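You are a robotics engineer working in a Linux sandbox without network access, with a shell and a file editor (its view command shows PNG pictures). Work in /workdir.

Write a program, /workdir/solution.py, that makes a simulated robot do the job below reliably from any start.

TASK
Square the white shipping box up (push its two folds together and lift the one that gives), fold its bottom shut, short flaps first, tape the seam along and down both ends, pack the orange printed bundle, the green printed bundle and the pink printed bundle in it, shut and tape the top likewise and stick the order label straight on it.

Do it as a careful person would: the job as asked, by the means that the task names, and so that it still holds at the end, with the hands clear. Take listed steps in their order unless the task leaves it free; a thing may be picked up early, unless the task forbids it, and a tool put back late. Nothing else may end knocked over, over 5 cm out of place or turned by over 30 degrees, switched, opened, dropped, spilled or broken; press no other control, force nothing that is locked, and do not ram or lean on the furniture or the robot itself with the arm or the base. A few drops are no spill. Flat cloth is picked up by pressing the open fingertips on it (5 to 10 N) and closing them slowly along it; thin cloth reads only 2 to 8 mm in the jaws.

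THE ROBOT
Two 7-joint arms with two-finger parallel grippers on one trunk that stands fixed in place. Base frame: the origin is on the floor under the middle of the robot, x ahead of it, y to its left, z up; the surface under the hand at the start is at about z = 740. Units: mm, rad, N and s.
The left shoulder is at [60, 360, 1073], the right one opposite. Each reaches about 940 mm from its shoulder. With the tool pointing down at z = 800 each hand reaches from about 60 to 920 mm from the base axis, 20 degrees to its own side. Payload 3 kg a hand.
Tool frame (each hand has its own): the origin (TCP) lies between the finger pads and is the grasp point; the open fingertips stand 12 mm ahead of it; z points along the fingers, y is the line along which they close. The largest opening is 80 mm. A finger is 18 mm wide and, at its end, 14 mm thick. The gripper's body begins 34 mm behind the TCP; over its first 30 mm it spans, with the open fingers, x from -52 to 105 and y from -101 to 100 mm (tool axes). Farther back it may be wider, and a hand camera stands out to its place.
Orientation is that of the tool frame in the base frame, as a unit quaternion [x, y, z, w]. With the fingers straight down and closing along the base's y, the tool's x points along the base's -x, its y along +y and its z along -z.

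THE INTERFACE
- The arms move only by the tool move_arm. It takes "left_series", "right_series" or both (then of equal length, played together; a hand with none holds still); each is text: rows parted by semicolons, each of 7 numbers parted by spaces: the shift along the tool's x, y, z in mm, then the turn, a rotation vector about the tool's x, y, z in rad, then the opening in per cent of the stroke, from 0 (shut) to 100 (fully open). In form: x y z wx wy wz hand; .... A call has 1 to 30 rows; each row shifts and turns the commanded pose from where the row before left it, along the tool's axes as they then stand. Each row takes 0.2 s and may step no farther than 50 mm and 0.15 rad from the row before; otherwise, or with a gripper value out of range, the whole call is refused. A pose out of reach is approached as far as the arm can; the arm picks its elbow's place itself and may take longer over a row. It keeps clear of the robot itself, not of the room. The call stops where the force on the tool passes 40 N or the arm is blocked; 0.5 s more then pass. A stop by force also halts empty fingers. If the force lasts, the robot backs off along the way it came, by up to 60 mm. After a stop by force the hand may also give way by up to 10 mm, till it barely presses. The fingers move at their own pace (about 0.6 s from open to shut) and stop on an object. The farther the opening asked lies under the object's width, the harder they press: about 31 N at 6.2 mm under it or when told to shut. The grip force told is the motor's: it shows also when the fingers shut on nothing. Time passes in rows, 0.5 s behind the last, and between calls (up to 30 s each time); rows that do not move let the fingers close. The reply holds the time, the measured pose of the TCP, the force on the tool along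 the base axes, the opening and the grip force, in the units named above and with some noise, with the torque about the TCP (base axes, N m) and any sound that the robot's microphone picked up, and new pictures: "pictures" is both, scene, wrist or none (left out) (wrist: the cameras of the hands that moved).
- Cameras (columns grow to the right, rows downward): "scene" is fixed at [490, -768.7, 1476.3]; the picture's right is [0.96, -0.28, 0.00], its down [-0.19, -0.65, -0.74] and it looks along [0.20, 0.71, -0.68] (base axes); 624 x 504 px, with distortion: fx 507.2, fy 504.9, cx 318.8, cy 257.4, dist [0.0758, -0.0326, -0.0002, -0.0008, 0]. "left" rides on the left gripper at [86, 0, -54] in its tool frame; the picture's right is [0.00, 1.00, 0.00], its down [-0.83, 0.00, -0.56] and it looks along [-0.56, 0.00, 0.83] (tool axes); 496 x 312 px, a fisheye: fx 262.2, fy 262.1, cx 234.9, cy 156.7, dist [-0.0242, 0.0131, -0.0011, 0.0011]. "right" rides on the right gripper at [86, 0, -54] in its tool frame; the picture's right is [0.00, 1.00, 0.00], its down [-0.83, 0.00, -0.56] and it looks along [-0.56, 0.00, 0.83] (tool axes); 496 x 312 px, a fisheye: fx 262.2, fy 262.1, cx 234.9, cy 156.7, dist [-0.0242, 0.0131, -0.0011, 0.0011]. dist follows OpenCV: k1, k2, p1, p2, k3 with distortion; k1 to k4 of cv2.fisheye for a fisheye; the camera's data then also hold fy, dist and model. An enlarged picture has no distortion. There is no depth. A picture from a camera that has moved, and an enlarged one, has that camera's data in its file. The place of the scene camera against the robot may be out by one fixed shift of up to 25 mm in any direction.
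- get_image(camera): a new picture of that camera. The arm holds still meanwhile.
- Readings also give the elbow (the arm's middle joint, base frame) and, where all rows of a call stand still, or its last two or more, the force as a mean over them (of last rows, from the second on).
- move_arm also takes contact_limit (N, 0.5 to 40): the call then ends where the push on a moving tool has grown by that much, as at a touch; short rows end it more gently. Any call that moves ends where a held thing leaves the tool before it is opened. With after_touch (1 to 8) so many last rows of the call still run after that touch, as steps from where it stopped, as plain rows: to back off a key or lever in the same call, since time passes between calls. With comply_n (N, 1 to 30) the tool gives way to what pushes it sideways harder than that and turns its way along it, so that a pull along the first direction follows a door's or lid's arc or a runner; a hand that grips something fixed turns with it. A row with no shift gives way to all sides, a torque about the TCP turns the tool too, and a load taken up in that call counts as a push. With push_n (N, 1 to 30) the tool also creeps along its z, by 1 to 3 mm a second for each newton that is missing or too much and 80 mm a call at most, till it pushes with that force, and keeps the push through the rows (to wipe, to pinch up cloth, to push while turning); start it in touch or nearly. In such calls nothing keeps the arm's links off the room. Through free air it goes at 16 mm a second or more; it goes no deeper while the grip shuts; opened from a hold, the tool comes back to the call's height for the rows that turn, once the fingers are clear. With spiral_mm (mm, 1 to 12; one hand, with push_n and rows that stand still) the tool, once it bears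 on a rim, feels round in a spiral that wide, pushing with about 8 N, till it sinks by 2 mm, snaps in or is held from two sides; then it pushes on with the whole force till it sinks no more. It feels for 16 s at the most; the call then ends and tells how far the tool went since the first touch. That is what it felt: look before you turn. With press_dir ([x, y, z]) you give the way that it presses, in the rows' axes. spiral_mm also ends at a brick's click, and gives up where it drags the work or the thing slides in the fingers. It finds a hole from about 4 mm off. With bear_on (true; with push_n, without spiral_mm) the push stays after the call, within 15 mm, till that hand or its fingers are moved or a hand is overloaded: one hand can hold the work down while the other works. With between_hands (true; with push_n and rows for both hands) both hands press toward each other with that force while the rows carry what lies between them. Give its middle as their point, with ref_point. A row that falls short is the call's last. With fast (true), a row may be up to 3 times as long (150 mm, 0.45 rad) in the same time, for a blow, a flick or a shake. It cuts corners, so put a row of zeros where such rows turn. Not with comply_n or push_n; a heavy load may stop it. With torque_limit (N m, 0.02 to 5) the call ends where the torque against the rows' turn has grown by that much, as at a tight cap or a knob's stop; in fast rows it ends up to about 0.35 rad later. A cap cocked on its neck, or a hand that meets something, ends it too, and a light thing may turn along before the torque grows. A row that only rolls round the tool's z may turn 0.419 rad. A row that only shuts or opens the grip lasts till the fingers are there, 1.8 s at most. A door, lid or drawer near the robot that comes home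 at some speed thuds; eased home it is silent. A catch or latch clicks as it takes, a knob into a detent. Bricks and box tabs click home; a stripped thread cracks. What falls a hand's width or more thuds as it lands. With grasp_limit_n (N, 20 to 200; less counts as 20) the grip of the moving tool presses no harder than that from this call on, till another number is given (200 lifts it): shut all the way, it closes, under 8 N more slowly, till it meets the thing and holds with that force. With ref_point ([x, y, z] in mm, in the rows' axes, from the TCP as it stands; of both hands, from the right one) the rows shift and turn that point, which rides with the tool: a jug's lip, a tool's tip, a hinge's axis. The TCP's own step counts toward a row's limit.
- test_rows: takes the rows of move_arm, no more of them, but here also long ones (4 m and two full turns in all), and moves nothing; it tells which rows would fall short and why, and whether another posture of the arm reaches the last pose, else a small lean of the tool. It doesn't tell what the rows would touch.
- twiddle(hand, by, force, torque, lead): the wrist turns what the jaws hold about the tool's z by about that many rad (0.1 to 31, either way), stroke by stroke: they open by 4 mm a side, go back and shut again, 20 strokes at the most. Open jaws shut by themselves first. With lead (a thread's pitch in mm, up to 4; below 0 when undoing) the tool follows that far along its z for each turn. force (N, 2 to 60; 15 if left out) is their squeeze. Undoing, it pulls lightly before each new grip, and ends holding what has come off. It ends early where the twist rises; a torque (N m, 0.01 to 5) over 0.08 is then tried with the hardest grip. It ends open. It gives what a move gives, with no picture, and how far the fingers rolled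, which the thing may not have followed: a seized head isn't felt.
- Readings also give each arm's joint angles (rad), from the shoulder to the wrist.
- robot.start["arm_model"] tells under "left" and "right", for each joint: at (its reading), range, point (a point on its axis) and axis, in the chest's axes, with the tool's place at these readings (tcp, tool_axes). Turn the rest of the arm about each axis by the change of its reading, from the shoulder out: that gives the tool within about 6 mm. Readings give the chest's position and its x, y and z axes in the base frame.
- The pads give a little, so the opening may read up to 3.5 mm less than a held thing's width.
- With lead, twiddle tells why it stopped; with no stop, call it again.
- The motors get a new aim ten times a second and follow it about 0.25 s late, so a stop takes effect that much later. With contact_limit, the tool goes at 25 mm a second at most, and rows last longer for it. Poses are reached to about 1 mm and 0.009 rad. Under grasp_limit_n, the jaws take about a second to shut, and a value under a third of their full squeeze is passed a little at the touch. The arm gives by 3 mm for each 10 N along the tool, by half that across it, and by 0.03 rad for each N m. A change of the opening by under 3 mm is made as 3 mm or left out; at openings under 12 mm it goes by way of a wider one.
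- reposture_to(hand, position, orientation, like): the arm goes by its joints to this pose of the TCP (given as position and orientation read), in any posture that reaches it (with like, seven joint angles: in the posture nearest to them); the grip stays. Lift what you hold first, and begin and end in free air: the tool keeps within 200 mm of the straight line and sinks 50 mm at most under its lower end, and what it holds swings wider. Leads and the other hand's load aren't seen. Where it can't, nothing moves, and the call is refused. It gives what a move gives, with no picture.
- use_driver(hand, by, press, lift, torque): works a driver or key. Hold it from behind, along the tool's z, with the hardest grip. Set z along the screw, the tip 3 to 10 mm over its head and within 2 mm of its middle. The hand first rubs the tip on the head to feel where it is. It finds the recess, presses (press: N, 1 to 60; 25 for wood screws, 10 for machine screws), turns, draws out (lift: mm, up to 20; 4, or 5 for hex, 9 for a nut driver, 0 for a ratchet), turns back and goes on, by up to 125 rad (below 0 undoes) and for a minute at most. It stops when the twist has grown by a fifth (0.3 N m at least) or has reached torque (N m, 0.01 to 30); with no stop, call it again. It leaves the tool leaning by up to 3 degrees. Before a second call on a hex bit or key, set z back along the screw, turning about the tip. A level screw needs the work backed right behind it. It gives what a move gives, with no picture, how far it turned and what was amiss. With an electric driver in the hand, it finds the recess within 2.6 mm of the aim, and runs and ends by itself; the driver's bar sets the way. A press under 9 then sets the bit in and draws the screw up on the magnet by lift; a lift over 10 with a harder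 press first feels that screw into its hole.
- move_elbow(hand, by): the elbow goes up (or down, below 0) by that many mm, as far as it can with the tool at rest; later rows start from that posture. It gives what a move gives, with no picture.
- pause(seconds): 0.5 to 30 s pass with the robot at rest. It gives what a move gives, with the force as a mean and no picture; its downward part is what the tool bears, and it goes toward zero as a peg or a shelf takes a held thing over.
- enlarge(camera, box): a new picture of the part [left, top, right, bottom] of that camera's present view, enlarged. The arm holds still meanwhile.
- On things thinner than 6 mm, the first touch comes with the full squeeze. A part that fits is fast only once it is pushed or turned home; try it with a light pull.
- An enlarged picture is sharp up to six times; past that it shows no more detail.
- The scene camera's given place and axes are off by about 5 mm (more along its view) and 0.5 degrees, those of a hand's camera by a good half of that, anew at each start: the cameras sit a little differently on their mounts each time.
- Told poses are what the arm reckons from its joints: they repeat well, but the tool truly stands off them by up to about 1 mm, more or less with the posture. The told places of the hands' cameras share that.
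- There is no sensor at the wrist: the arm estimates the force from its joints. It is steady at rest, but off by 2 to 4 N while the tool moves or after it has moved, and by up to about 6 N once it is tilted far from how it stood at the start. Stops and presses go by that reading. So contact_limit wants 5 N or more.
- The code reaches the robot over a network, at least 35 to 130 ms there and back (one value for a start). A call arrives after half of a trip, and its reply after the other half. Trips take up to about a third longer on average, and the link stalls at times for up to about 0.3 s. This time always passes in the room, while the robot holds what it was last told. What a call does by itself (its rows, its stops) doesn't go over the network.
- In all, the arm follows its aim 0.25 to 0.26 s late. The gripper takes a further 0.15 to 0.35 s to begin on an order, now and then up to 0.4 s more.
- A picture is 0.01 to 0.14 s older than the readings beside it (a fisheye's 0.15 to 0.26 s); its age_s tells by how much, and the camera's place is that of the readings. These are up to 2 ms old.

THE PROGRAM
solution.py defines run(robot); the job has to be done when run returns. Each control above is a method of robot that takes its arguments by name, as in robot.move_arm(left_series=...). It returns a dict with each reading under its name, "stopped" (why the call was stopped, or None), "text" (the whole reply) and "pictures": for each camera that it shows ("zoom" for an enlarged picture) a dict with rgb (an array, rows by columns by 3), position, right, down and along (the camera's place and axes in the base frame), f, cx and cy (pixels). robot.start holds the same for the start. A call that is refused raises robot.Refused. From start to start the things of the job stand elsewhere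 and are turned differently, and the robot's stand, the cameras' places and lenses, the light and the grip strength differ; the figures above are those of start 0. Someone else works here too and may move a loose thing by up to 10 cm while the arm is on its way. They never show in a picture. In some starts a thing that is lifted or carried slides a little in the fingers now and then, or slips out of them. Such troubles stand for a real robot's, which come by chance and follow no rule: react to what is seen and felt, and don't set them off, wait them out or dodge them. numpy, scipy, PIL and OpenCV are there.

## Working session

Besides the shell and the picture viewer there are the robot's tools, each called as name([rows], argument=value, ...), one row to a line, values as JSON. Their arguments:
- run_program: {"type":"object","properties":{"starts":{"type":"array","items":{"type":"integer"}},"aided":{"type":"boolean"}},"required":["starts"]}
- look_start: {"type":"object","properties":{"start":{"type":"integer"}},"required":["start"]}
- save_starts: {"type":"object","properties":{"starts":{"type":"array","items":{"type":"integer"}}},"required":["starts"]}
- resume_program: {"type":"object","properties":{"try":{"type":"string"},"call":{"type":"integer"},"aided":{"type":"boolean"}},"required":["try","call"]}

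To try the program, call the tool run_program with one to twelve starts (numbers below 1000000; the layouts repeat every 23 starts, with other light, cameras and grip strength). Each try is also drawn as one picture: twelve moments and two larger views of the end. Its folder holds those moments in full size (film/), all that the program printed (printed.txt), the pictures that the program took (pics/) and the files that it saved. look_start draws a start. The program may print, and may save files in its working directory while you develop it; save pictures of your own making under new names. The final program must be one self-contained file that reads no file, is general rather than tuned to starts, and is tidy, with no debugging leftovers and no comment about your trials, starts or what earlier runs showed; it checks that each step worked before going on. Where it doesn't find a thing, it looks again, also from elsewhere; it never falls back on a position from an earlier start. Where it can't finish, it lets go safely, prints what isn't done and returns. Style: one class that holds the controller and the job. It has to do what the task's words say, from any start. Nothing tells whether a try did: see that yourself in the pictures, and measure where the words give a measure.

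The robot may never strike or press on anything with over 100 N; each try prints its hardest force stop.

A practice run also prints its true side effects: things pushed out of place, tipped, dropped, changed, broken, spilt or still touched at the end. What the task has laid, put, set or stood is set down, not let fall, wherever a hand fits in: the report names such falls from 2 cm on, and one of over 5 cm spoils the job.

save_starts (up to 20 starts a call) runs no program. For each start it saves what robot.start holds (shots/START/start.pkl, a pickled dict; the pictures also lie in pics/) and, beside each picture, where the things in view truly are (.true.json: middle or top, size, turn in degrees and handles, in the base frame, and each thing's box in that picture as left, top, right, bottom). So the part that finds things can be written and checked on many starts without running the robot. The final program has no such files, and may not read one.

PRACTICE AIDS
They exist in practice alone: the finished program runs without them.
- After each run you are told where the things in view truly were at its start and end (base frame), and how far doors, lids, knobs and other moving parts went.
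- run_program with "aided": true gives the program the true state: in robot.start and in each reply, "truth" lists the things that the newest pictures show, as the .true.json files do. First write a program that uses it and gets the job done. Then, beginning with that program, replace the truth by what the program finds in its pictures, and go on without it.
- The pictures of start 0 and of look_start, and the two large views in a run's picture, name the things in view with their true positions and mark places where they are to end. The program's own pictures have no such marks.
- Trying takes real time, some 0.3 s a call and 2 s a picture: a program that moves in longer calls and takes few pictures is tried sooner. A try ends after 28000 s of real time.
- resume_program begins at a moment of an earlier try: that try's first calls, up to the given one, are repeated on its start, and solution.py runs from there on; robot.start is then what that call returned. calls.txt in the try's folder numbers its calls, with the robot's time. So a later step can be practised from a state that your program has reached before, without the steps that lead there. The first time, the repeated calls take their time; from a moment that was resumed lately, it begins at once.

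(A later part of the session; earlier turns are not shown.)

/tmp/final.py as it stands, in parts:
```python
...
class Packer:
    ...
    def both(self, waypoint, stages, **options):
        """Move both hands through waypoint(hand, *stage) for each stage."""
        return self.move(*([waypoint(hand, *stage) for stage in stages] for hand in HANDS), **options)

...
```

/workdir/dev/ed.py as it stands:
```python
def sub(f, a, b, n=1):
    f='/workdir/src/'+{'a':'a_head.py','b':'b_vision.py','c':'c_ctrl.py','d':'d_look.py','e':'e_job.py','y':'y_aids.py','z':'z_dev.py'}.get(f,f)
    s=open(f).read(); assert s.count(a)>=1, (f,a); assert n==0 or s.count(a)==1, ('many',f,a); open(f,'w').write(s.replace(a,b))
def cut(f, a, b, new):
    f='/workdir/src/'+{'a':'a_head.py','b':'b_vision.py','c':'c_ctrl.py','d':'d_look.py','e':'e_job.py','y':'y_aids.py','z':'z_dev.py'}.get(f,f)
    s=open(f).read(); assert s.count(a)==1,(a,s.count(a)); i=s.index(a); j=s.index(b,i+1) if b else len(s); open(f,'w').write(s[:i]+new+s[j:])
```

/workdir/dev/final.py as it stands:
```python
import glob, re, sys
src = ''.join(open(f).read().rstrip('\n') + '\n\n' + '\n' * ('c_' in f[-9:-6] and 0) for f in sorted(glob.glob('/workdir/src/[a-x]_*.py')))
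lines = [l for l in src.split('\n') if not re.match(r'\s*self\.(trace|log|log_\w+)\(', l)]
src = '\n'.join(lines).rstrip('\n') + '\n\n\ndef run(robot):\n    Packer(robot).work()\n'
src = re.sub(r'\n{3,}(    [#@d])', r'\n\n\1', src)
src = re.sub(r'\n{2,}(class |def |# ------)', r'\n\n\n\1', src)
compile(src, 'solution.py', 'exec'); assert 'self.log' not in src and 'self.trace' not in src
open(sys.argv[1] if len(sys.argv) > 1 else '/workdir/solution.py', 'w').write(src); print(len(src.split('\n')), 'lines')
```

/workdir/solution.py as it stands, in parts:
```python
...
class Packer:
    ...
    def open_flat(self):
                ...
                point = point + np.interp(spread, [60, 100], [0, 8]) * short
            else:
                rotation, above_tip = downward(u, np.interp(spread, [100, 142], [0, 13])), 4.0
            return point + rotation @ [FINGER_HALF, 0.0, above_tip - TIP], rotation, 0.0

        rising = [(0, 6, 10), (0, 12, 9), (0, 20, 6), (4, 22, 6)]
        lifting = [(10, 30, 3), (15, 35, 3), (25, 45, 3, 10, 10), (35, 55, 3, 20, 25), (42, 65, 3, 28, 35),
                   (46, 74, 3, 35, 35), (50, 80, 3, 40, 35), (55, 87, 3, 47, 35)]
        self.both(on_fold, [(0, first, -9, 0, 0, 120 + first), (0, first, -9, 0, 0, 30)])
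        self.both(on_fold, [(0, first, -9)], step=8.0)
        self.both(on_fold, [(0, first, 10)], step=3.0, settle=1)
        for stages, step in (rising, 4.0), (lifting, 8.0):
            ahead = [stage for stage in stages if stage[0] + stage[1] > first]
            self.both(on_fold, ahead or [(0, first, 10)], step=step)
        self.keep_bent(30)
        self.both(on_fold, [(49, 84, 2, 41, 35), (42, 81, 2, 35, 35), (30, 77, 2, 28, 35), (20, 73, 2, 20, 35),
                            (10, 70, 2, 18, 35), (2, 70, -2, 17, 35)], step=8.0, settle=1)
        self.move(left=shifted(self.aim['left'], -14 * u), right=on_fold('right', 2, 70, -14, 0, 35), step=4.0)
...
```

```bash
cd /workdir && cut -c1-220 runs/154_start248/calls.txt | tail -14; sed -n 676,780p solution.py
```

```text
10 6.8 s get_image
11 25.4 s move_arm
12 25.4 s get_image
13 25.5 s get_image
14 29.0 s move_arm
15 30.3 s move_arm
16 32.4 s move_arm
17 35.0 s move_arm
18 36.1 s move_arm
19 38.4 s move_arm
20 38.4 s get_image
21 38.5 s get_image
22 42.4 s move_arm
23 43.4 s move_arm
            self.mounts[hand] += view(self.pictures[0]) @ (place - pose[[0, 1, 3]])

    def locate(self, name, guess, spans):
        """Note where a thing lies if the last pictures show it near a guess; tell whether they do."""
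        for model, least in THINGS[name][0]:
            spot, _, quality = self.find(model, guess, spans)
            if name in COLOURS and quality < 0.8:
                # One end of a bundle can be taken for the other.
                spot, _, quality = max((self.find(model, spot + end * CAPS_APART * axes(spot)[1], (32.0, 32.0, 16.0))
                                        for end in (-1, 0, 1)), key=lambda found: found[2])
            if quality >= least:
                self.things[name], self.seen_as[name] = spot, model
                return True
        return False

    def search(self, names, *hands):
        """Look over the table from one place after another until these things are found; return those that are not."""
        for ahead, aside, height in LOOKOUTS:
            if names:
                lookouts = {hand: ([ahead, SIDE[hand] * aside, height], downward(-X)) for hand in hands}
                self.travel(height, **lookouts, settle=1, may_stop=True)
                self.look(*hands)
                names = [name for name in names if not self.locate(name, *THINGS[name][1:])]
        return names

    def survey(self):
        """Find the table's edge and everything on the table."""
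        for hand in HANDS:
            self.calibrate(hand)
        self.go_home()
        self.look()
        self.gains = {hand: white_balance(picture['rgb']) for hand, picture in zip(HANDS, self.pictures)}
        missing = self.search(list(THINGS), *HANDS)
        if missing:
            raise RuntimeError('not found: ' + ', '.join(missing))
        self.gun_place = self.things['gun']
        self.table_edge = self.find(table_model, (550.0, 0.0, 0.0), (90.0, 0.0, 0.0))[0][0]
        self.box = self.find(flat_model, (720.0, 0.0, -90.0), (130.0, 220.0, 28.0), 12.0)[0]
        self.look_at_box('flat')

    def look_at(self, name, height):
        """Find a thing on the table anew from right above it, following it if it has been moved."""
        hands = HANDS if name in COLOURS else ['right']
        for _ in range(4):
            guess = self.things[name]
            hand = max(hands, key=lambda each: SIDE[each] * guess[1])
            centre, u, _ = axes(guess)
            over = np.minimum(centre + 80.0 * (u - X), 790.0) if name == 'gun' else centre - 50.0 * X
            lookout = over, downward(-X)
            self.travel(height, **{hand: lookout}, settle=1, may_stop=True)
            self.look(hand)
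            found = self.locate(name, guess, (136.0, 136.0, THINGS[name][2][2]))
            if found and np.linalg.norm((self.things[name] - guess)[:2]) < 40.0:
                return
            self.go_home(hand)
            for hand in hands:
                if not found:
                    found = not self.search([name], hand)
                    self.go_home(hand)
            if not found:
                break
        raise RuntimeError('not found: ' + name)

    def follow_things(self):
        """Note where the last pictures clearly show the loose things, in case they have been moved."""
        for name in self.things.keys() - {'label'}:
            ways, _, spans = THINGS[name]
            spot, _, quality = self.find(ways[0][0], self.things[name], (112.0, 112.0, spans[2]))
            if quality > 0.75:
                self.things[name] = spot

    def look_at_box(self, *states):
        """Find the box from above, and which of these states it is in."""
        height, wider = max(STATES[state][4] for state in states), 0.0
        for _ in range(4):
            centre, u, n = axes(self.box)
            side, apart = (-u, 160.0) if self.box[2] < -55.0 else (n, 85.0)
            self.hover(centre, side, apart + 20.0 * wider, min(1190.0, height + 40.0 * wider))
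            self.look()
            found = []
            for state in states:
                model, *shape, least, _ = STATES[state]
                spans = np.array([110.0, 110.0, 16.0]) + wider * np.array([30.0, 30.0, 12.0])
                spot, corner, quality = self.find(model, self.box, spans, 10.0, shape)
                if quality >= least:
                    found.append((quality, state, spot, corner))
            if not found:
                wider += 1.0
                continue
            _, self.state, self.box, self.corner = max(found, key=lambda each: each[0])
            if np.linalg.norm(self.box[:2] - centre[:2]) < 50.0:
                return
        raise RuntimeError('the box is not seen as ' + ' or '.join(states))

    def watch_box(self, hand):
        """Look at the box from the side with a free hand, and follow it if it has been moved."""
        centre, _, n = axes(self.box, 1130.0)
        lookout = centre + 215.0 * SIDE[hand] * n, downward(SIDE[hand] * n, 12.0)
        self.travel(1130.0, **{hand: lookout}, settle=1, may_stop=True)
        self.look(hand)
        spot, _, quality = self.find(STATES[self.state][0], self.box, (110.0, 110.0, 16.0), 10.0, (self.corner, 0.0))
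        if quality > 0.5 and np.linalg.norm((spot - self.box)[:2]) > 6.0:
            self.box = spot

    def sees_box(self, state, otherwise):
```

View /workdir/runs/154_start248/film.png

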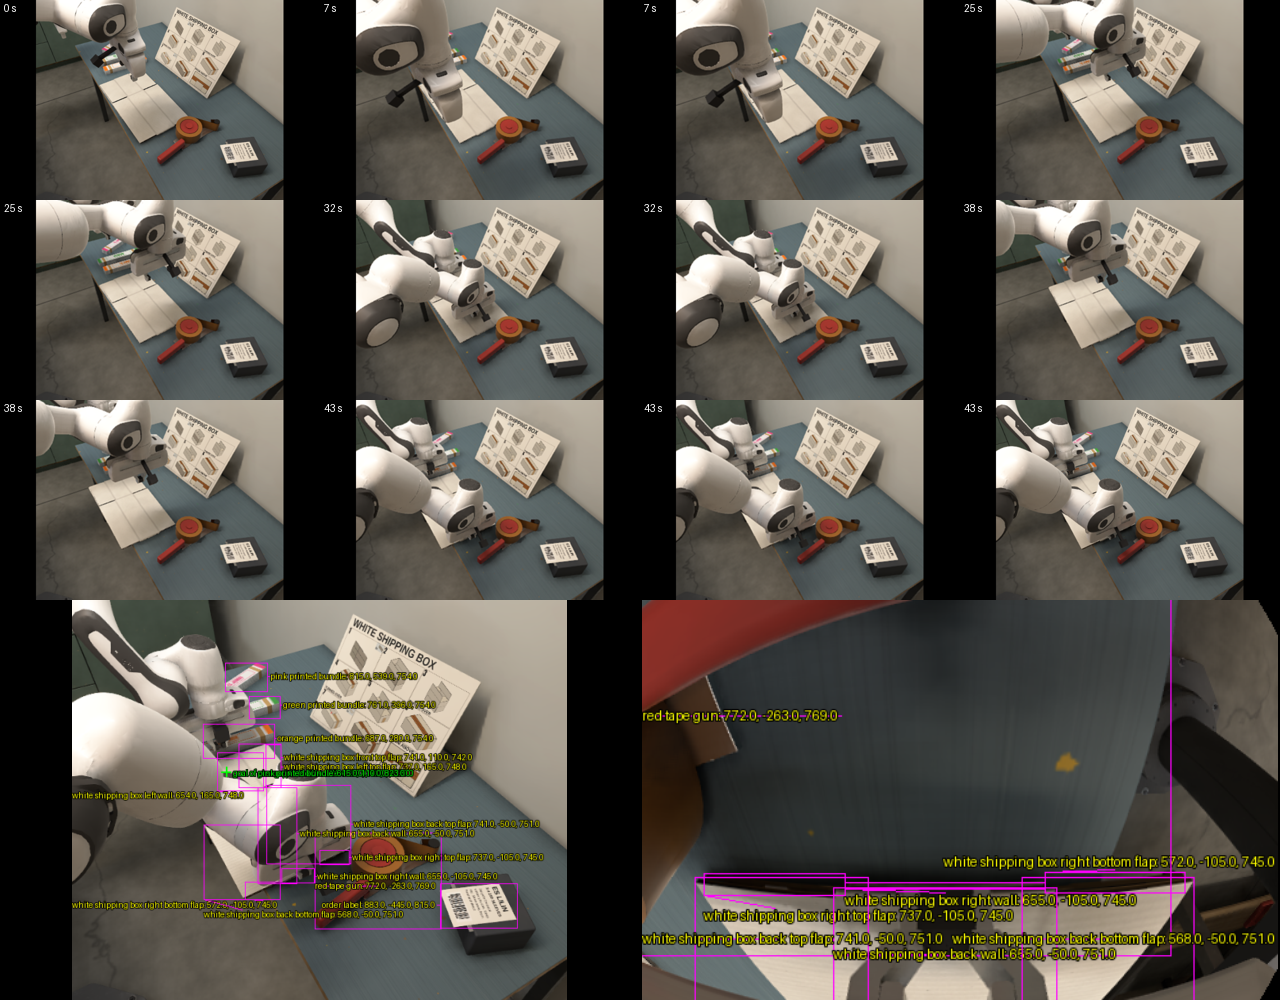

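```bash
cd /workdir/dev && cat > tmp_e.py <<'EOF'
from ed import *
sub('e',"(0, first, -9, 0, 0, 120 + first), (0, first, -9, 0, 0, 30)])","(0, first, -9, 0, 0, 120 + first), (0, first, -9, 0, 0, 70)])")
sub('e',"self.both(on_fold, [(0, first, -9)], step=8.0)","self.both(on_fold, [(0, first, -9)], step=5.0, contact_limit=12)")
EOF
python3 tmp_e.py && cd .. && python3 dev/final.py && awk 'length>120' solution.py | wc -l && diff dev/final_v146.py solution.py; cp solution.py dev/final_v155.py; mkdir -p src_bak_155 && cp src/* src_bak_155/
```

```text
1775 lines
0
922,923c922,923
<         self.both(on_fold, [(0, first, -9, 0, 0, 120 + first), (0, first, -9, 0, 0, 30)])
<         self.both(on_fold, [(0, first, -9)], step=8.0)
---
>         self.both(on_fold, [(0, first, -9, 0, 0, 120 + first), (0, first, -9, 0, 0, 70)])
>         self.both(on_fold, [(0, first, -9)], step=5.0, contact_limit=12)
930,931c930,931
<                             (10, 69, 2, 12, 35), (1, 65, 2, 8, 35)], step=8.0, settle=1)
<         self.move(left=shifted(self.aim['left'], -14 * u), right=on_fold('right', 1, 65, -12, 0, 35), step=4.0)
---
>                             (10, 70, 2, 18, 35), (2, 70, -2, 17, 35)], step=8.0, settle=1)
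>         self.move(left=shifted(self.aim['left'], -14 * u), right=on_fold('right', 2, 70, -14, 0, 35), step=4.0)
```

run_program(starts=[248,250,251,252,253,254,255,256,257,258,259])

```text
start 248: the program ran to its end; ended at 1052 s after 404 calls; force stops 0; side effects: none; picture: runs/155_start248/film.png
truly, at the start (base frame, mm): white shipping box middle [712.0, 105.0, 742.0], turned -87.0 degrees; orange printed bundle middle [764.0, 314.0, 754.0], turned -2.0 degrees; white shipping box inside top [673.0, 103.0, 823.0], turned -87.0 degrees; green printed bundle middle [761.0, 396.0, 754.0], turned -1.0 degrees; pink printed bundle middle [815.0, 539.0, 754.0], turned 26.0 degrees; order label middle [883.0, -445.0, 815.0], turned -112.0 degrees; white shipping box back bottom flap middle [635.0, -60.0, 751.0], turned to 0.0 degrees (shut 90.0, open 0.0); white shipping box right bottom flap middle [642.0, -114.0, 745.0], turned to -0.0 degrees (shut 90.0, open 0.0); white shipping box back wall middle [721.0, -55.0, 751.0], turned to 178.0 degrees (shut 90.0, open 0.0); white shipping box right wall middle [725.0, -110.0, 745.0], turned to 2.0 degrees (shut 90.0, open 0.0); white shipping box left bottom flap middle [627.0, 155.0, 748.0], turned to 0.0 degrees (shut 90.0, open 0.0); white shipping box back top flap middle [808.0, -50.0, 751.0], turned to 0.0 degrees (shut 90.0, open 0.0); red tape gun middle [772.0, -263.0, 769.0], turned 11.0 degrees; white shipping box front bottom flap middle [626.0, 100.0, 742.0], turned to 0.0 degrees (shut 90.0, open 0.0); white shipping box left wall middle [709.0, 160.0, 748.0], turned to 2.0 degrees (shut 90.0, open 0.0); white shipping box front top flap middle [798.0, 110.0, 742.0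], turned to 0.0 degrees (shut 90.0, open 0.0)
truly, at the end (base frame, mm): white shipping box middle [663.0, -66.0, 787.0], turned 164.0 degrees; order label middle [680.0, -24.0, 835.0], turned -106.0 degrees; white shipping box right top flap middle [592.0, 40.0, 829.0], turned to 89.9 degrees (shut 90.0, open 0.0); white shipping box back top flap middle [695.0, 53.0, 833.0], turned to 90.2 degrees (shut 90.0, open 0.0); white shipping box right wall middle [553.0, 51.0, 787.0], turned to 89.0 degrees (shut 90.0, open 0.0); white shipping box front top flap middle [674.0, -27.0, 833.0], turned to 90.2 degrees (shut 90.0, open 0.0); white shipping box back wall middle [706.0, 92.0, 787.0], turned to 91.0 degrees (shut 90.0, open 0.0)
truly, parts that move: white shipping box back bottom flap turns from 90 (shut) to 0 (open) degrees: 0 at the start, -0.3 to 90.4 on the way, 90 at the end; white shipping box right bottom flap turns from 90 (shut) to 0 (open) degrees: -0 at the start, -0 to 152.1 on the way, 89.7 at the end; white shipping box back wall turns from 90 (shut) to 0 (open) degrees: 178 at the start, 45 to 178 on the way, 91 at the end; white shipping box right wall turns from 90 (shut) to 0 (open) degrees: 2 at the start, 2 to 135 on the way, 89 at the end; white shipping box left bottom flap turns from 90 (shut) to 0 (open) degrees: 0 at the start, 0 to 152.1 on the way, 89.7 at the end; white shipping box back top flap turns from 90 (shut) to 0 (open) degrees: 0 at the start, -146.4 to 90.3 on the way, 90.2 at the end; white shipping box front bottom flap turns from 90 (shut) to 0 (open) degrees: 0 at the start, 0 to 90.4 on the way, 90 at the end; white shipping box left wall turns from 90 (shut) to 0 (open) degrees: 2 at the start, 2 to 135 on the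 way, 89 at the end
The box is packed, taped and labelled.

start 250: the program ran to its end; ended at 1173 s after 456 calls; force stops 0; side effects: none; picture: runs/155_start250/film.png
truly, at the start (base frame, mm): white shipping box middle [650.0, 159.0, 742.0], turned -66.0 degrees; orange printed bundle middle [795.0, 350.0, 754.0], turned -2.0 degrees; white shipping box inside top [614.0, 143.0, 823.0], turned -66.0 degrees; green printed bundle middle [734.0, 437.0, 754.0], turned 10.0 degrees; pink printed bundle middle [742.0, 565.0, 754.0], turned 14.0 degrees; order label middle [896.0, -387.0, 815.0], turned -117.0 degrees; white shipping box back bottom flap middle [638.0, -22.0, 751.0], turned to 0.0 degrees (shut 90.0, open 0.0); white shipping box front bottom flap middle [572.0, 123.0, 742.0], turned to 0.0 degrees (shut 90.0, open 0.0); white shipping box back wall middle [716.0, 14.0, 751.0], turned to 178.0 degrees (shut 90.0, open 0.0); white shipping box left bottom flap middle [552.0, 175.0, 748.0], turned to 0.0 degrees (shut 90.0, open 0.0); white shipping box left wall middle [627.0, 209.0, 748.0], turned to 2.0 degrees (shut 90.0, open 0.0); red tape gun middle [733.0, -215.0, 769.0], turned -3.0 degrees; white shipping box left top flap middle [702.0, 243.0, 748.0], turned to 0.0 degrees (shut 90.0, open 0.0); white shipping box back top flap middle [795.0, 49.0, 751.0], turned to 0.0 degrees (shut 90.0, open 0.0)
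truly, at the end (base frame, mm): white shipping box middle [644.0, -38.0, 787.0], turned 169.0 degrees; order label middle [659.0, 7.0, 835.0], turned -100.0 degrees; white shipping box right top flap middle [564.0, 61.0, 829.0], turned to 89.9 degrees (shut 90.0, open 0.0); white shipping box back top flap middle [666.0, 83.0, 833.0], turned to 90.2 degrees (shut 90.0, open 0.0); white shipping box right wall middle [524.0, 69.0, 787.0], turned to 89.2 degrees (shut 90.0, open 0.0); white shipping box back wall middle [673.0, 123.0, 787.0], turned to 90.8 degrees (shut 90.0, open 0.0); white shipping box front top flap middle [652.0, 2.0, 833.0], turned to 90.2 degrees (shut 90.0, open 0.0); red tape gun middle [732.0, -216.0, 769.0], turned -3.0 degrees
truly, parts that move: white shipping box back bottom flap turns from 90 (shut) to 0 (open) degrees: 0 at the start, -0.1 to 90.5 on the way, 90 at the end; white shipping box front bottom flap turns from 90 (shut) to 0 (open) degrees: 0 at the start, 0 to 90.5 on the way, 90 at the end; white shipping box back wall turns from 90 (shut) to 0 (open) degrees: 178 at the start, 45 to 178 on the way, 90.8 at the end; white shipping box left bottom flap turns from 90 (shut) to 0 (open) degrees: 0 at the start, 0 to 155.7 on the way, 89.7 at the end; white shipping box left wall turns from 90 (shut) to 0 (open) degrees: 2 at the start, 2 to 135 on the way, 89.2 at the end; white shipping box left top flap turns from 90 (shut) to 0 (open) degrees: 0 at the start, 0 to 119.3 on the way, 89.9 at the end; white shipping box back top flap turns from 90 (shut) to 0 (open) degrees: 0 at the start, -146.4 to 90.3 on the way, 90.2 at the end; white shipping box front top flap turns from 90 (shut) to 0 (open) degrees: 0 at the start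, -146.6 to 90.3 on the way, 90.2 at the end
The box is packed, taped and labelled.

start 251: the program ran to its end; ended at 1053 s after 404 calls; force stops 0; side effects: none; picture: runs/155_start251/film.png
truly, at the start (base frame, mm): white shipping box middle [703.0, 137.0, 742.0], turned -87.0 degrees; orange printed bundle middle [804.0, 373.0, 754.0], turned -171.0 degrees; white shipping box inside top [663.0, 135.0, 823.0], turned -87.0 degrees; green printed bundle middle [850.0, 547.0, 754.0], turned -170.0 degrees; pink printed bundle middle [789.0, 459.0, 754.0], turned 4.0 degrees; order label middle [880.0, -433.0, 815.0], turned -87.0 degrees; white shipping box back bottom flap middle [624.0, -27.0, 751.0], turned to 0.0 degrees (shut 90.0, open 0.0); white shipping box back wall middle [710.0, -23.0, 751.0], turned to 178.0 degrees (shut 90.0, open 0.0); white shipping box left bottom flap middle [618.0, 188.0, 748.0], turned to 0.0 degrees (shut 90.0, open 0.0); white shipping box front bottom flap middle [616.0, 133.0, 742.0], turned to 0.0 degrees (shut 90.0, open 0.0); white shipping box left wall middle [700.0, 192.0, 748.0], turned to 2.0 degrees (shut 90.0, open 0.0); white shipping box back top flap middle [796.0, -19.0, 751.0], turned to 0.0 degrees (shut 90.0, open 0.0); red tape gun middle [803.0, -258.0, 769.0], turned -10.0 degrees; white shipping box left top flap middle [783.0, 196.0, 748.0], turned to 0.0 degrees (shut 90.0, open 0.0)
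truly, at the end (base frame, mm): white shipping box middle [663.0, -92.0, 787.0], turned 164.0 degrees; order label middle [670.0, -49.0, 835.0], turned -106.0 degrees; white shipping box front top flap middle [675.0, -53.0, 833.0], turned to 90.2 degrees (shut 90.0, open 0.0); white shipping box right top flap middle [592.0, 15.0, 829.0], turned to 89.9 degrees (shut 90.0, open 0.0); white shipping box back top flap middle [694.0, 27.0, 833.0], turned to 90.2 degrees (shut 90.0, open 0.0); white shipping box right wall middle [553.0, 26.0, 787.0], turned to 88.4 degrees (shut 90.0, open 0.0)
truly, parts that move: white shipping box back bottom flap turns from 90 (shut) to 0 (open) degrees: 0 at the start, -0.2 to 90.4 on the way, 90 at the end; white shipping box back wall turns from 90 (shut) to 0 (open) degrees: 178 at the start, 45 to 178 on the way, 91.6 at the end; white shipping box left bottom flap turns from 90 (shut) to 0 (open) degrees: 0 at the start, 0 to 152.5 on the way, 89.7 at the end; white shipping box front bottom flap turns from 90 (shut) to 0 (open) degrees: 0 at the start, -0.1 to 90.4 on the way, 90 at the end; white shipping box left wall turns from 90 (shut) to 0 (open) degrees: 2 at the start, 2 to 135 on the way, 88.4 at the end; white shipping box back top flap turns from 90 (shut) to 0 (open) degrees: 0 at the start, -145 to 90.3 on the way, 90.2 at the end; white shipping box left top flap turns from 90 (shut) to 0 (open) degrees: 0 at the start, 0 to 124.1 on the way, 89.9 at the end; white shipping box front top flap turns from 90 (shut) to 0 (open) degrees: 0 at the start, -149.5 to 90.3 on the way, 90.2 at the end
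The box is packed, taped and labelled.

start 252: the program ran to its end; ended at 1074 s after 401 calls; force stops 0; side effects: none; picture: runs/155_start252/film.png
truly, at the start (base frame, mm): white shipping box middle [753.0, 74.0, 742.0], turned -91.0 degrees; orange printed bundle middle [723.0, 264.0, 754.0], turned -8.0 degrees; white shipping box inside top [714.0, 75.0, 823.0], turned -91.0 degrees; green printed bundle middle [734.0, 340.0, 754.0], turned -1.0 degrees; pink printed bundle middle [716.0, 411.0, 754.0], turned 4.0 degrees; order label middle [820.0, -483.0, 815.0], turned -113.0 degrees; white shipping box back bottom flap middle [663.0, -83.0, 751.0], turned to 0.0 degrees (shut 90.0, open 0.0); white shipping box back wall middle [750.0, -86.0, 751.0], turned to 178.0 degrees (shut 90.0, open 0.0); red tape gun middle [712.0, -311.0, 769.0], turned 9.0 degrees; white shipping box back top flap middle [836.0, -88.0, 751.0], turned to 0.0 degrees (shut 90.0, open 0.0); white shipping box front bottom flap middle [667.0, 76.0, 742.0], turned to 0.0 degrees (shut 90.0, open 0.0); white shipping box left bottom flap middle [672.0, 131.0, 748.0], turned to 0.0 degrees (shut 90.0, open 0.0); white shipping box front top flap middle [840.0, 72.0, 742.0], turned to 0.0 degrees (shut 90.0, open 0.0); white shipping box left wall middle [755.0, 129.0, 748.0], turned to 2.0 degrees (shut 90.0, open 0.0); white shipping box left top flap middle [837.0, 127.0, 748.0], turned to 0.0 degrees (shut 90.0, open 0.0)
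truly, at the end (base frame, mm): white shipping box middle [637.0, -111.0, 787.0], turned 168.0 degrees; order label middle [649.0, -69.0, 835.0], turned -102.0 degrees; white shipping box front top flap middle [646.0, -71.0, 833.0], turned to 90.2 degrees (shut 90.0, open 0.0); white shipping box right top flap middle [558.0, -9.0, 829.0], turned to 89.9 degrees (shut 90.0, open 0.0); red tape gun middle [713.0, -312.0, 769.0], turned 10.0 degrees; white shipping box back top flap middle [659.0, 10.0, 833.0], turned to 90.2 degrees (shut 90.0, open 0.0); white shipping box back wall middle [668.0, 50.0, 787.0], turned to 91.6 degrees (shut 90.0, open 0.0)
truly, parts that move: white shipping box back bottom flap turns from 90 (shut) to 0 (open) degrees: 0 at the start, -0.6 to 90.4 on the way, 90 at the end; white shipping box back wall turns from 90 (shut) to 0 (open) degrees: 178 at the start, 45 to 178 on the way, 91.6 at the end; white shipping box back top flap turns from 90 (shut) to 0 (open) degrees: 0 at the start, -144.7 to 90.3 on the way, 90.2 at the end; white shipping box front bottom flap turns from 90 (shut) to 0 (open) degrees: 0 at the start, -0.2 to 90.5 on the way, 90 at the end; white shipping box left bottom flap turns from 90 (shut) to 0 (open) degrees: 0 at the start, 0 to 154.9 on the way, 89.7 at the end; white shipping box front top flap turns from 90 (shut) to 0 (open) degrees: 0 at the start, -145.7 to 90.3 on the way, 90.2 at the end; white shipping box left wall turns from 90 (shut) to 0 (open) degrees: 2 at the start, 2 to 135 on the way, 88.4 at the end; white shipping box left top flap turns from 90 (shut) to 0 (open) degrees: 0 at the start, 0 to 123.6 on the way, 89.9 at the end
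The box is packed, taped and labelled.

start 253: the program ran to its end; ended at 1193 s after 472 calls; force stops 0; side effects: none; picture: runs/155_start253/film.png
truly, at the start (base frame, mm): white shipping box middle [703.0, 70.0, 742.0], turned -90.0 degrees; orange printed bundle middle [728.0, 265.0, 754.0], turned 1.0 degrees; white shipping box inside top [663.0, 70.0, 823.0], turned -90.0 degrees; green printed bundle middle [734.0, 340.0, 754.0], turned -1.0 degrees; pink printed bundle middle [692.0, 502.0, 754.0], turned 147.0 degrees; order label middle [773.0, -465.0, 815.0], turned -90.0 degrees; white shipping box back bottom flap middle [617.0, -90.0, 751.0], turned to 0.0 degrees (shut 90.0, open 0.0); white shipping box right bottom flap middle [621.0, -145.0, 745.0], turned to -0.0 degrees (shut 90.0, open 0.0); white shipping box back wall middle [703.0, -90.0, 751.0], turned to 178.0 degrees (shut 90.0, open 0.0); white shipping box right wall middle [703.0, -145.0, 745.0], turned to 2.0 degrees (shut 90.0, open 0.0); white shipping box left bottom flap middle [621.0, 125.0, 748.0], turned to 0.0 degrees (shut 90.0, open 0.0); white shipping box front bottom flap middle [617.0, 70.0, 742.0], turned to 0.0 degrees (shut 90.0, open 0.0); white shipping box right top flap middle [785.0, -145.0, 745.0], turned to -0.0 degrees (shut 90.0, open 0.0); white shipping box back top flap middle [789.0, -90.0, 751.0], turned to 0.0 degrees (shut 90.0, open 0.0); red tape gun middle [742.0, -326.0, 769.0], turned 2.0 degrees; white shipping box left wall middle [703.0, 125.0, 748.0], turned to 2.0 degrees (shut 90.0, open 0.0)
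truly, at the end (base frame, mm): white shipping box middle [636.0, -104.0, 787.0], turned 169.0 degrees; order label middle [641.0, -61.0, 835.0], turned -101.0 degrees; white shipping box front top flap middle [644.0, -64.0, 833.0], turned to 90.2 degrees (shut 90.0, open 0.0); white shipping box right top flap middle [557.0, -4.0, 829.0], turned to 89.9 degrees (shut 90.0, open 0.0); red tape gun middle [721.0, -291.0, 769.0], turned 3.0 degrees; white shipping box back top flap middle [658.0, 17.0, 833.0], turned to 90.2 degrees (shut 90.0, open 0.0); white shipping box back wall middle [666.0, 57.0, 787.0], turned to 90.8 degrees (shut 90.0, open 0.0)
truly, parts that move: white shipping box back bottom flap turns from 90 (shut) to 0 (open) degrees: 0 at the start, -0.4 to 90.5 on the way, 90 at the end; white shipping box right bottom flap turns from 90 (shut) to 0 (open) degrees: -0 at the start, -0 to 153.7 on the way, 89.7 at the end; white shipping box back wall turns from 90 (shut) to 0 (open) degrees: 178 at the start, 45 to 178 on the way, 90.8 at the end; white shipping box right wall turns from 90 (shut) to 0 (open) degrees: 2 at the start, 2 to 135 on the way, 89.2 at the end; white shipping box left bottom flap turns from 90 (shut) to 0 (open) degrees: 0 at the start, 0 to 151.8 on the way, 89.7 at the end; white shipping box front bottom flap turns from 90 (shut) to 0 (open) degrees: 0 at the start, -0.1 to 90.4 on the way, 90 at the end; white shipping box right top flap turns from 90 (shut) to 0 (open) degrees: -0 at the start, -0 to 124.3 on the way, 89.9 at the end; white shipping box back top flap turns from 90 (shut) to 0 (open) degrees: 0 at the start, -146.6 to 90.3 on the way, 90.2 at the end
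The box is packed, taped and labelled.

start 254: the program ran to its end; ended at 1063 s after 412 calls; force stops 0; side effects: none; picture: runs/155_start254/film.png
truly, at the start (base frame, mm): white shipping box middle [654.0, -73.0, 742.0], turned -96.0 degrees; orange printed bundle middle [696.0, 145.0, 754.0], turned 5.0 degrees; white shipping box inside top [615.0, -69.0, 823.0], turned -96.0 degrees; green printed bundle middle [728.0, 234.0, 754.0], turned -3.0 degrees; pink printed bundle middle [723.0, 315.0, 754.0], turned 6.0 degrees; order label middle [711.0, -589.0, 815.0], turned -100.0 degrees; white shipping box back wall middle [638.0, -232.0, 751.0], turned to 178.0 degrees (shut 90.0, open 0.0); white shipping box back bottom flap middle [552.0, -223.0, 751.0], turned to 0.0 degrees (shut 90.0, open 0.0); white shipping box right wall middle [632.0, -287.0, 745.0], turned to 2.0 degrees (shut 90.0, open 0.0); white shipping box right bottom flap middle [550.0, -278.0, 745.0], turned to -0.0 degrees (shut 90.0, open 0.0); white shipping box back top flap middle [724.0, -241.0, 751.0], turned to 0.0 degrees (shut 90.0, open 0.0); white shipping box right top flap middle [714.0, -295.0, 745.0], turned to -0.0 degrees (shut 90.0, open 0.0); white shipping box left bottom flap middle [578.0, -10.0, 748.0], turned to 0.0 degrees (shut 90.0, open 0.0); white shipping box front bottom flap middle [569.0, -64.0, 742.0], turned to 0.0 degrees (shut 90.0, open 0.0); white shipping box front top flap middle [740.0, -82.0, 742.0], turned to 0.0 degrees (shut 90.0, open 0.0); white shipping box left wall middle [660.0, -18.0, 748.0], turned to 2.0 degrees (shut 90.0, open 0.0)
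truly, at the end (base frame, mm): white shipping box middle [628.0, -182.0, 787.0], turned 162.0 degrees; order label middle [639.0, -137.0, 835.0], turned -108.0 degrees; white shipping box front top flap middle [641.0, -144.0, 833.0], turned to 90.2 degrees (shut 90.0, open 0.0); white shipping box right top flap middle [563.0, -74.0, 829.0], turned to 89.9 degrees (shut 90.0, open 0.0); white shipping box back top flap middle [668.0, -66.0, 833.0], turned to 90.2 degrees (shut 90.0, open 0.0); white shipping box left top flap middle [746.0, -135.0, 829.0], turned to 89.9 degrees (shut 90.0, open 0.0); white shipping box right wall middle [525.0, -61.0, 787.0], turned to 90.1 degrees (shut 90.0, open 0.0)
truly, parts that move: white shipping box back wall turns from 90 (shut) to 0 (open) degrees: 178 at the start, 45 to 178 on the way, 89.9 at the end; white shipping box back bottom flap turns from 90 (shut) to 0 (open) degrees: 0 at the start, 0 to 90.5 on the way, 90 at the end; white shipping box right wall turns from 90 (shut) to 0 (open) degrees: 2 at the start, 2 to 135 on the way, 90.1 at the end; white shipping box right bottom flap turns from 90 (shut) to 0 (open) degrees: -0 at the start, -0 to 153 on the way, 89.7 at the end; white shipping box back top flap turns from 90 (shut) to 0 (open) degrees: 0 at the start, -145.1 to 90.3 on the way, 90.2 at the end; white shipping box right top flap turns from 90 (shut) to 0 (open) degrees: -0 at the start, -0 to 122.7 on the way, 89.9 at the end; white shipping box left bottom flap turns from 90 (shut) to 0 (open) degrees: 0 at the start, 0 to 152.7 on the way, 89.7 at the end; white shipping box front bottom flap turns from 90 (shut) to 0 (open) degrees: 0 at the start, -0.3 to 90.5 on the way, 90 at the end
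The box is packed, taped and labelled.

start 255: the program ran to its end; ended at 1048 s after 403 calls; force stops 0; side effects: none; picture: runs/155_start255/film.png
truly, at the start (base frame, mm): white shipping box middle [724.0, 63.0, 742.0], turned -93.0 degrees; orange printed bundle middle [747.0, 253.0, 754.0], turned -5.0 degrees; white shipping box inside top [685.0, 65.0, 823.0], turned -93.0 degrees; green printed bundle middle [790.0, 336.0, 754.0], turned 5.0 degrees; pink printed bundle middle [821.0, 405.0, 754.0], turned -180.0 degrees; order label middle [797.0, -504.0, 815.0], turned -75.0 degrees; white shipping box back bottom flap middle [631.0, -93.0, 751.0], turned to 0.0 degrees (shut 90.0, open 0.0); white shipping box back wall middle [717.0, -97.0, 751.0], turned to 178.0 degrees (shut 90.0, open 0.0); white shipping box back top flap middle [803.0, -101.0, 751.0], turned to 0.0 degrees (shut 90.0, open 0.0); white shipping box front bottom flap middle [638.0, 67.0, 742.0], turned to 0.0 degrees (shut 90.0, open 0.0); red tape gun middle [751.0, -307.0, 769.0], turned 5.0 degrees; white shipping box left bottom flap middle [644.0, 122.0, 748.0], turned to 0.0 degrees (shut 90.0, open 0.0); white shipping box left wall middle [727.0, 118.0, 748.0], turned to 2.0 degrees (shut 90.0, open 0.0); white shipping box front top flap middle [810.0, 59.0, 742.0], turned to 0.0 degrees (shut 90.0, open 0.0); white shipping box left top flap middle [809.0, 114.0, 748.0], turned to 0.0 degrees (shut 90.0, open 0.0)
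truly, at the end (base frame, mm): white shipping box middle [632.0, -120.0, 787.0], turned 169.0 degrees; order label middle [644.0, -78.0, 835.0], turned -100.0 degrees; white shipping box front top flap middle [640.0, -80.0, 833.0], turned to 90.2 degrees (shut 90.0, open 0.0); white shipping box right top flap middle [552.0, -22.0, 829.0], turned to 89.9 degrees (shut 90.0, open 0.0); white shipping box back top flap middle [654.0, 1.0, 833.0], turned to 90.2 degrees (shut 90.0, open 0.0); red tape gun middle [750.0, -305.0, 769.0], turned 5.0 degrees; white shipping box left top flap middle [741.0, -58.0, 829.0], turned to 89.9 degrees (shut 90.0, open 0.0); white shipping box right wall middle [512.0, -15.0, 787.0], turned to 89.5 degrees (shut 90.0, open 0.0)
truly, parts that move: white shipping box back bottom flap turns from 90 (shut) to 0 (open) degrees: 0 at the start, 0 to 90.4 on the way, 90 at the end; white shipping box back wall turns from 90 (shut) to 0 (open) degrees: 178 at the start, 45 to 178 on the way, 90.5 at the end; white shipping box back top flap turns from 90 (shut) to 0 (open) degrees: 0 at the start, -146 to 90.3 on the way, 90.2 at the end; white shipping box front bottom flap turns from 90 (shut) to 0 (open) degrees: 0 at the start, -0.1 to 90.4 on the way, 90 at the end; white shipping box left bottom flap turns from 90 (shut) to 0 (open) degrees: 0 at the start, 0 to 151.1 on the way, 89.7 at the end; white shipping box left wall turns from 90 (shut) to 0 (open) degrees: 2 at the start, 2 to 135 on the way, 89.5 at the end; white shipping box front top flap turns from 90 (shut) to 0 (open) degrees: 0 at the start, -148 to 90.3 on the way, 90.2 at the end; white shipping box left top flap turns from 90 (shut) to 0 (open) degrees: 0 at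 the start, 0 to 127 on the way, 89.9 at the end
The box is packed, taped and labelled.

start 256: the program ran to its end; ended at 1133 s after 427 calls; force stops 0; side effects: none; picture: runs/155_start256/film.png
truly, at the start (base frame, mm): orange printed bundle middle [853.0, -87.0, 754.0], turned -90.0 degrees; white shipping box inside top [633.0, 48.0, 823.0], turned -89.0 degrees; green printed bundle middle [749.0, 271.0, 754.0], turned -165.0 degrees; pink printed bundle middle [842.0, 438.0, 754.0], turned -11.0 degrees; order label middle [691.0, -555.0, 815.0], turned -67.0 degrees; white shipping box back bottom flap middle [589.0, -112.0, 751.0], turned to 0.0 degrees (shut 90.0, open 0.0); white shipping box back wall middle [675.0, -111.0, 751.0], turned to 178.0 degrees (shut 90.0, open 0.0); white shipping box left bottom flap middle [589.0, 103.0, 748.0], turned to 0.0 degrees (shut 90.0, open 0.0); white shipping box left wall middle [672.0, 104.0, 748.0], turned to 2.0 degrees (shut 90.0, open 0.0); white shipping box front bottom flap middle [586.0, 48.0, 742.0], turned to 0.0 degrees (shut 90.0, open 0.0); white shipping box back top flap middle [762.0, -110.0, 751.0], turned to 0.0 degrees (shut 90.0, open 0.0); red tape gun middle [742.0, -357.0, 769.0], turned -1.0 degrees; white shipping box left top flap middle [754.0, 105.0, 748.0], turned to 0.0 degrees (shut 90.0, open 0.0); white shipping box front top flap middle [759.0, 50.0, 742.0], turned to 0.0 degrees (shut 90.0, open 0.0); label feeder middle [715.0, -545.0, 777.0], turned -67.0 degrees
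truly, at the end (base frame, mm): white shipping box middle [650.0, -32.0, 787.0], turned 169.0 degrees; order label middle [655.0, 16.0, 835.0], turned -100.0 degrees; white shipping box right top flap middle [569.0, 68.0, 829.0], turned to 89.9 degrees (shut 90.0, open 0.0); white shipping box back top flap middle [669.0, 90.0, 833.0], turned to 90.2 degrees (shut 90.0, open 0.0); white shipping box right wall middle [529.0, 75.0, 787.0], turned to 88.5 degrees (shut 90.0, open 0.0); white shipping box back wall middle [676.0, 130.0, 787.0], turned to 91.5 degrees (shut 90.0, open 0.0); white shipping box front top flap middle [657.0, 8.0, 833.0], turned to 90.2 degrees (shut 90.0, open 0.0); red tape gun middle [745.0, -341.0, 769.0], turned -2.0 degrees
truly, parts that move: white shipping box back bottom flap turns from 90 (shut) to 0 (open) degrees: 0 at the start, -0.4 to 90.5 on the way, 90 at the end; white shipping box back wall turns from 90 (shut) to 0 (open) degrees: 178 at the start, 45 to 178 on the way, 91.5 at the end; white shipping box left bottom flap turns from 90 (shut) to 0 (open) degrees: 0 at the start, 0 to 154.8 on the way, 89.7 at the end; white shipping box left wall turns from 90 (shut) to 0 (open) degrees: 2 at the start, 2 to 135 on the way, 88.5 at the end; white shipping box front bottom flap turns from 90 (shut) to 0 (open) degrees: 0 at the start, -0.7 to 90.5 on the way, 90 at the end; white shipping box back top flap turns from 90 (shut) to 0 (open) degrees: 0 at the start, -147 to 90.3 on the way, 90.2 at the end; white shipping box left top flap turns from 90 (shut) to 0 (open) degrees: 0 at the start, 0 to 123.7 on the way, 89.9 at the end; white shipping box front top flap turns from 90 (shut) to 0 (open) degrees: 0 at the start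, -148.4 to 90.3 on the way, 90.2 at the end
The box is packed, taped and labelled.

start 257: the program ran to its end; ended at 1217 s after 458 calls; force stops 0; side effects: none; picture: runs/155_start257/film.png
truly, at the start (base frame, mm): white shipping box middle [670.0, 129.0, 742.0], turned -94.0 degrees; orange printed bundle middle [731.0, 357.0, 754.0], turned -2.0 degrees; white shipping box inside top [631.0, 132.0, 823.0], turned -94.0 degrees; green printed bundle middle [729.0, 480.0, 754.0], turned 0.0 degrees; pink printed bundle middle [709.0, 568.0, 754.0], turned -179.0 degrees; order label middle [833.0, -398.0, 815.0], turned -78.0 degrees; white shipping box back wall middle [658.0, -30.0, 751.0], turned to 178.0 degrees (shut 90.0, open 0.0); white shipping box back top flap middle [744.0, -37.0, 751.0], turned to 0.0 degrees (shut 90.0, open 0.0); white shipping box back bottom flap middle [572.0, -23.0, 751.0], turned to 0.0 degrees (shut 90.0, open 0.0); red tape gun middle [803.0, -233.0, 769.0], turned -3.0 degrees; white shipping box left bottom flap middle [592.0, 191.0, 748.0], turned to 0.0 degrees (shut 90.0, open 0.0); white shipping box left wall middle [674.0, 184.0, 748.0], turned to 2.0 degrees (shut 90.0, open 0.0); white shipping box front bottom flap middle [584.0, 136.0, 742.0], turned to 0.0 degrees (shut 90.0, open 0.0); label feeder middle [858.0, -392.0, 777.0], turned -78.0 degrees; white shipping box front top flap middle [756.0, 123.0, 742.0], turned to 0.0 degrees (shut 90.0, open 0.0)
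truly, at the end (base frame, mm): white shipping box middle [642.0, -86.0, 787.0], turned 169.0 degrees; order label middle [651.0, -43.0, 835.0], turned -100.0 degrees; white shipping box front top flap middle [650.0, -46.0, 833.0], turned to 90.2 degrees (shut 90.0, open 0.0); white shipping box right top flap middle [561.0, 13.0, 829.0], turned to 89.9 degrees (shut 90.0, open 0.0); white shipping box back top flap middle [662.0, 35.0, 833.0], turned to 90.2 degrees (shut 90.0, open 0.0); white shipping box back wall middle [669.0, 75.0, 787.0], turned to 91.2 degrees (shut 90.0, open 0.0); white shipping box right wall middle [521.0, 20.0, 787.0], turned to 88.8 degrees (shut 90.0, open 0.0)
truly, parts that move: white shipping box back wall turns from 90 (shut) to 0 (open) degrees: 178 at the start, 45 to 178 on the way, 91.2 at the end; white shipping box back top flap turns from 90 (shut) to 0 (open) degrees: 0 at the start, -145.5 to 90.3 on the way, 90.2 at the end; white shipping box back bottom flap turns from 90 (shut) to 0 (open) degrees: 0 at the start, -0.5 to 90.4 on the way, 90 at the end; white shipping box left bottom flap turns from 90 (shut) to 0 (open) degrees: 0 at the start, 0 to 155.3 on the way, 89.7 at the end; white shipping box left wall turns from 90 (shut) to 0 (open) degrees: 2 at the start, 2 to 135 on the way, 88.8 at the end; white shipping box front bottom flap turns from 90 (shut) to 0 (open) degrees: 0 at the start, -0.3 to 90.5 on the way, 90 at the end; white shipping box front top flap turns from 90 (shut) to 0 (open) degrees: 0 at the start, -147.4 to 90.3 on the way, 90.2 at the end; white shipping box left top flap turns from 90 (shut) to 0 (open) degrees: 0 at the start, 0 to 124.5 on the way, 89.9 at the end
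The box is packed, taped and labelled.

start 258: the program ran to its end; ended at 1143 s after 438 calls; force stops 0; side effects: none; picture: runs/155_start258/film.png
truly, at the start (base frame, mm): white shipping box middle [680.0, 23.0, 742.0], turned -74.0 degrees; orange printed bundle middle [897.0, 216.0, 754.0], turned 180.0 degrees; white shipping box inside top [642.0, 12.0, 823.0], turned -74.0 degrees; green printed bundle middle [805.0, 300.0, 754.0], turned 4.0 degrees; pink printed bundle middle [834.0, 398.0, 754.0], turned 165.0 degrees; order label middle [875.0, -541.0, 815.0], turned -110.0 degrees; white shipping box back bottom flap middle [641.0, -154.0, 751.0], turned to 0.0 degrees (shut 90.0, open 0.0); white shipping box front bottom flap middle [597.0, 0.0, 742.0], turned to 0.0 degrees (shut 90.0, open 0.0); white shipping box back wall middle [724.0, -130.0, 751.0], turned to 178.0 degrees (shut 90.0, open 0.0); white shipping box left bottom flap middle [585.0, 54.0, 748.0], turned to 0.0 degrees (shut 90.0, open 0.0); white shipping box back top flap middle [807.0, -106.0, 751.0], turned to 0.0 degrees (shut 90.0, open 0.0); white shipping box left wall middle [664.0, 76.0, 748.0], turned to 2.0 degrees (shut 90.0, open 0.0); red tape gun middle [773.0, -357.0, 769.0], turned 2.0 degrees; white shipping box front top flap middle [763.0, 47.0, 742.0], turned to 0.0 degrees (shut 90.0, open 0.0); white shipping box left top flap middle [744.0, 99.0, 748.0], turned to 0.0 degrees (shut 90.0, open 0.0)
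truly, at the end (base frame, mm): white shipping box middle [658.0, -140.0, 787.0], turned 164.0 degrees; order label middle [670.0, -98.0, 835.0], turned -106.0 degrees; white shipping box front top flap middle [669.0, -101.0, 833.0], turned to 90.2 degrees (shut 90.0, open 0.0); white shipping box right top flap middle [587.0, -34.0, 829.0], turned to 89.9 degrees (shut 90.0, open 0.0); white shipping box back top flap middle [690.0, -21.0, 833.0], turned to 90.2 degrees (shut 90.0, open 0.0); white shipping box right wall middle [548.0, -23.0, 787.0], turned to 89.4 degrees (shut 90.0, open 0.0); white shipping box left top flap middle [772.0, -88.0, 829.0], turned to 89.9 degrees (shut 90.0, open 0.0)
truly, parts that move: white shipping box back bottom flap turns from 90 (shut) to 0 (open) degrees: 0 at the start, -0.1 to 90.3 on the way, 90 at the end; white shipping box front bottom flap turns from 90 (shut) to 0 (open) degrees: 0 at the start, -0.1 to 90.3 on the way, 90 at the end; white shipping box back wall turns from 90 (shut) to 0 (open) degrees: 178 at the start, 45 to 178 on the way, 90.6 at the end; white shipping box left bottom flap turns from 90 (shut) to 0 (open) degrees: 0 at the start, 0 to 154.7 on the way, 89.7 at the end; white shipping box back top flap turns from 90 (shut) to 0 (open) degrees: 0 at the start, -143.9 to 90.3 on the way, 90.2 at the end; white shipping box left wall turns from 90 (shut) to 0 (open) degrees: 2 at the start, 2 to 135 on the way, 89.4 at the end; white shipping box front top flap turns from 90 (shut) to 0 (open) degrees: 0 at the start, -148.5 to 90.3 on the way, 90.2 at the end; white shipping box left top flap turns from 90 (shut) to 0 (open) degrees: 0 at the start, 0 to 123 on the way, 89.9 at the end
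The box is packed, taped and labelled.

start 259: the program ran to its end; ended at 1106 s after 415 calls; force stops 0; side effects: none; picture: runs/155_start259/film.png
truly, at the start (base frame, mm): white shipping box middle [753.0, 70.0, 742.0], turned -90.0 degrees; orange printed bundle middle [778.0, 265.0, 754.0], turned 1.0 degrees; white shipping box inside top [713.0, 70.0, 823.0], turned -90.0 degrees; green printed bundle middle [784.0, 340.0, 754.0], turned -1.0 degrees; pink printed bundle middle [742.0, 463.0, 754.0], turned -19.0 degrees; order label middle [823.0, -465.0, 815.0], turned -90.0 degrees; white shipping box back bottom flap middle [667.0, -90.0, 751.0], turned to 0.0 degrees (shut 90.0, open 0.0); white shipping box back wall middle [753.0, -90.0, 751.0], turned to 178.0 degrees (shut 90.0, open 0.0); white shipping box left bottom flap middle [671.0, 125.0, 748.0], turned to 0.0 degrees (shut 90.0, open 0.0); red tape gun middle [792.0, -326.0, 769.0], turned 2.0 degrees; white shipping box left wall middle [753.0, 125.0, 748.0], turned to 2.0 degrees (shut 90.0, open 0.0); white shipping box back top flap middle [839.0, -90.0, 751.0], turned to 0.0 degrees (shut 90.0, open 0.0); white shipping box front bottom flap middle [667.0, 70.0, 742.0], turned to 0.0 degrees (shut 90.0, open 0.0); white shipping box left top flap middle [835.0, 125.0, 748.0], turned to 0.0 degrees (shut 90.0, open 0.0); label feeder middle [849.0, -465.0, 777.0], turned -90.0 degrees
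truly, at the end (base frame, mm): white shipping box middle [656.0, -102.0, 787.0], turned 162.0 degrees; order label middle [671.0, -60.0, 835.0], turned -107.0 degrees; white shipping box front top flap middle [668.0, -64.0, 833.0], turned to 90.2 degrees (shut 90.0, open 0.0); white shipping box right top flap middle [589.0, 5.0, 829.0], turned to 89.9 degrees (shut 90.0, open 0.0); white shipping box right wall middle [551.0, 17.0, 787.0], turned to 89.9 degrees (shut 90.0, open 0.0); white shipping box back top flap middle [693.0, 15.0, 833.0], turned to 90.2 degrees (shut 90.0, open 0.0)
truly, parts that move: white shipping box back bottom flap turns from 90 (shut) to 0 (open) degrees: 0 at the start, -0.2 to 90.5 on the way, 90 at the end; white shipping box back wall turns from 90 (shut) to 0 (open) degrees: 178 at the start, 45 to 178 on the way, 90.1 at the end; white shipping box left bottom flap turns from 90 (shut) to 0 (open) degrees: 0 at the start, 0 to 150.9 on the way, 89.7 at the end; white shipping box left wall turns from 90 (shut) to 0 (open) degrees: 2 at the start, 2 to 135 on the way, 89.9 at the end; white shipping box back top flap turns from 90 (shut) to 0 (open) degrees: 0 at the start, -145.8 to 90.3 on the way, 90.2 at the end; white shipping box front bottom flap turns from 90 (shut) to 0 (open) degrees: 0 at the start, 0 to 90.5 on the way, 90 at the end; white shipping box left top flap turns from 90 (shut) to 0 (open) degrees: 0 at the start, 0 to 124.8 on the way, 89.9 at the end; white shipping box front top flap turns from 90 (shut) to 0 (open) degrees: 0 at the start, -148.4 to 90.3 on the way, 90.2 at the end
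The box is packed, taped and labelled.
```

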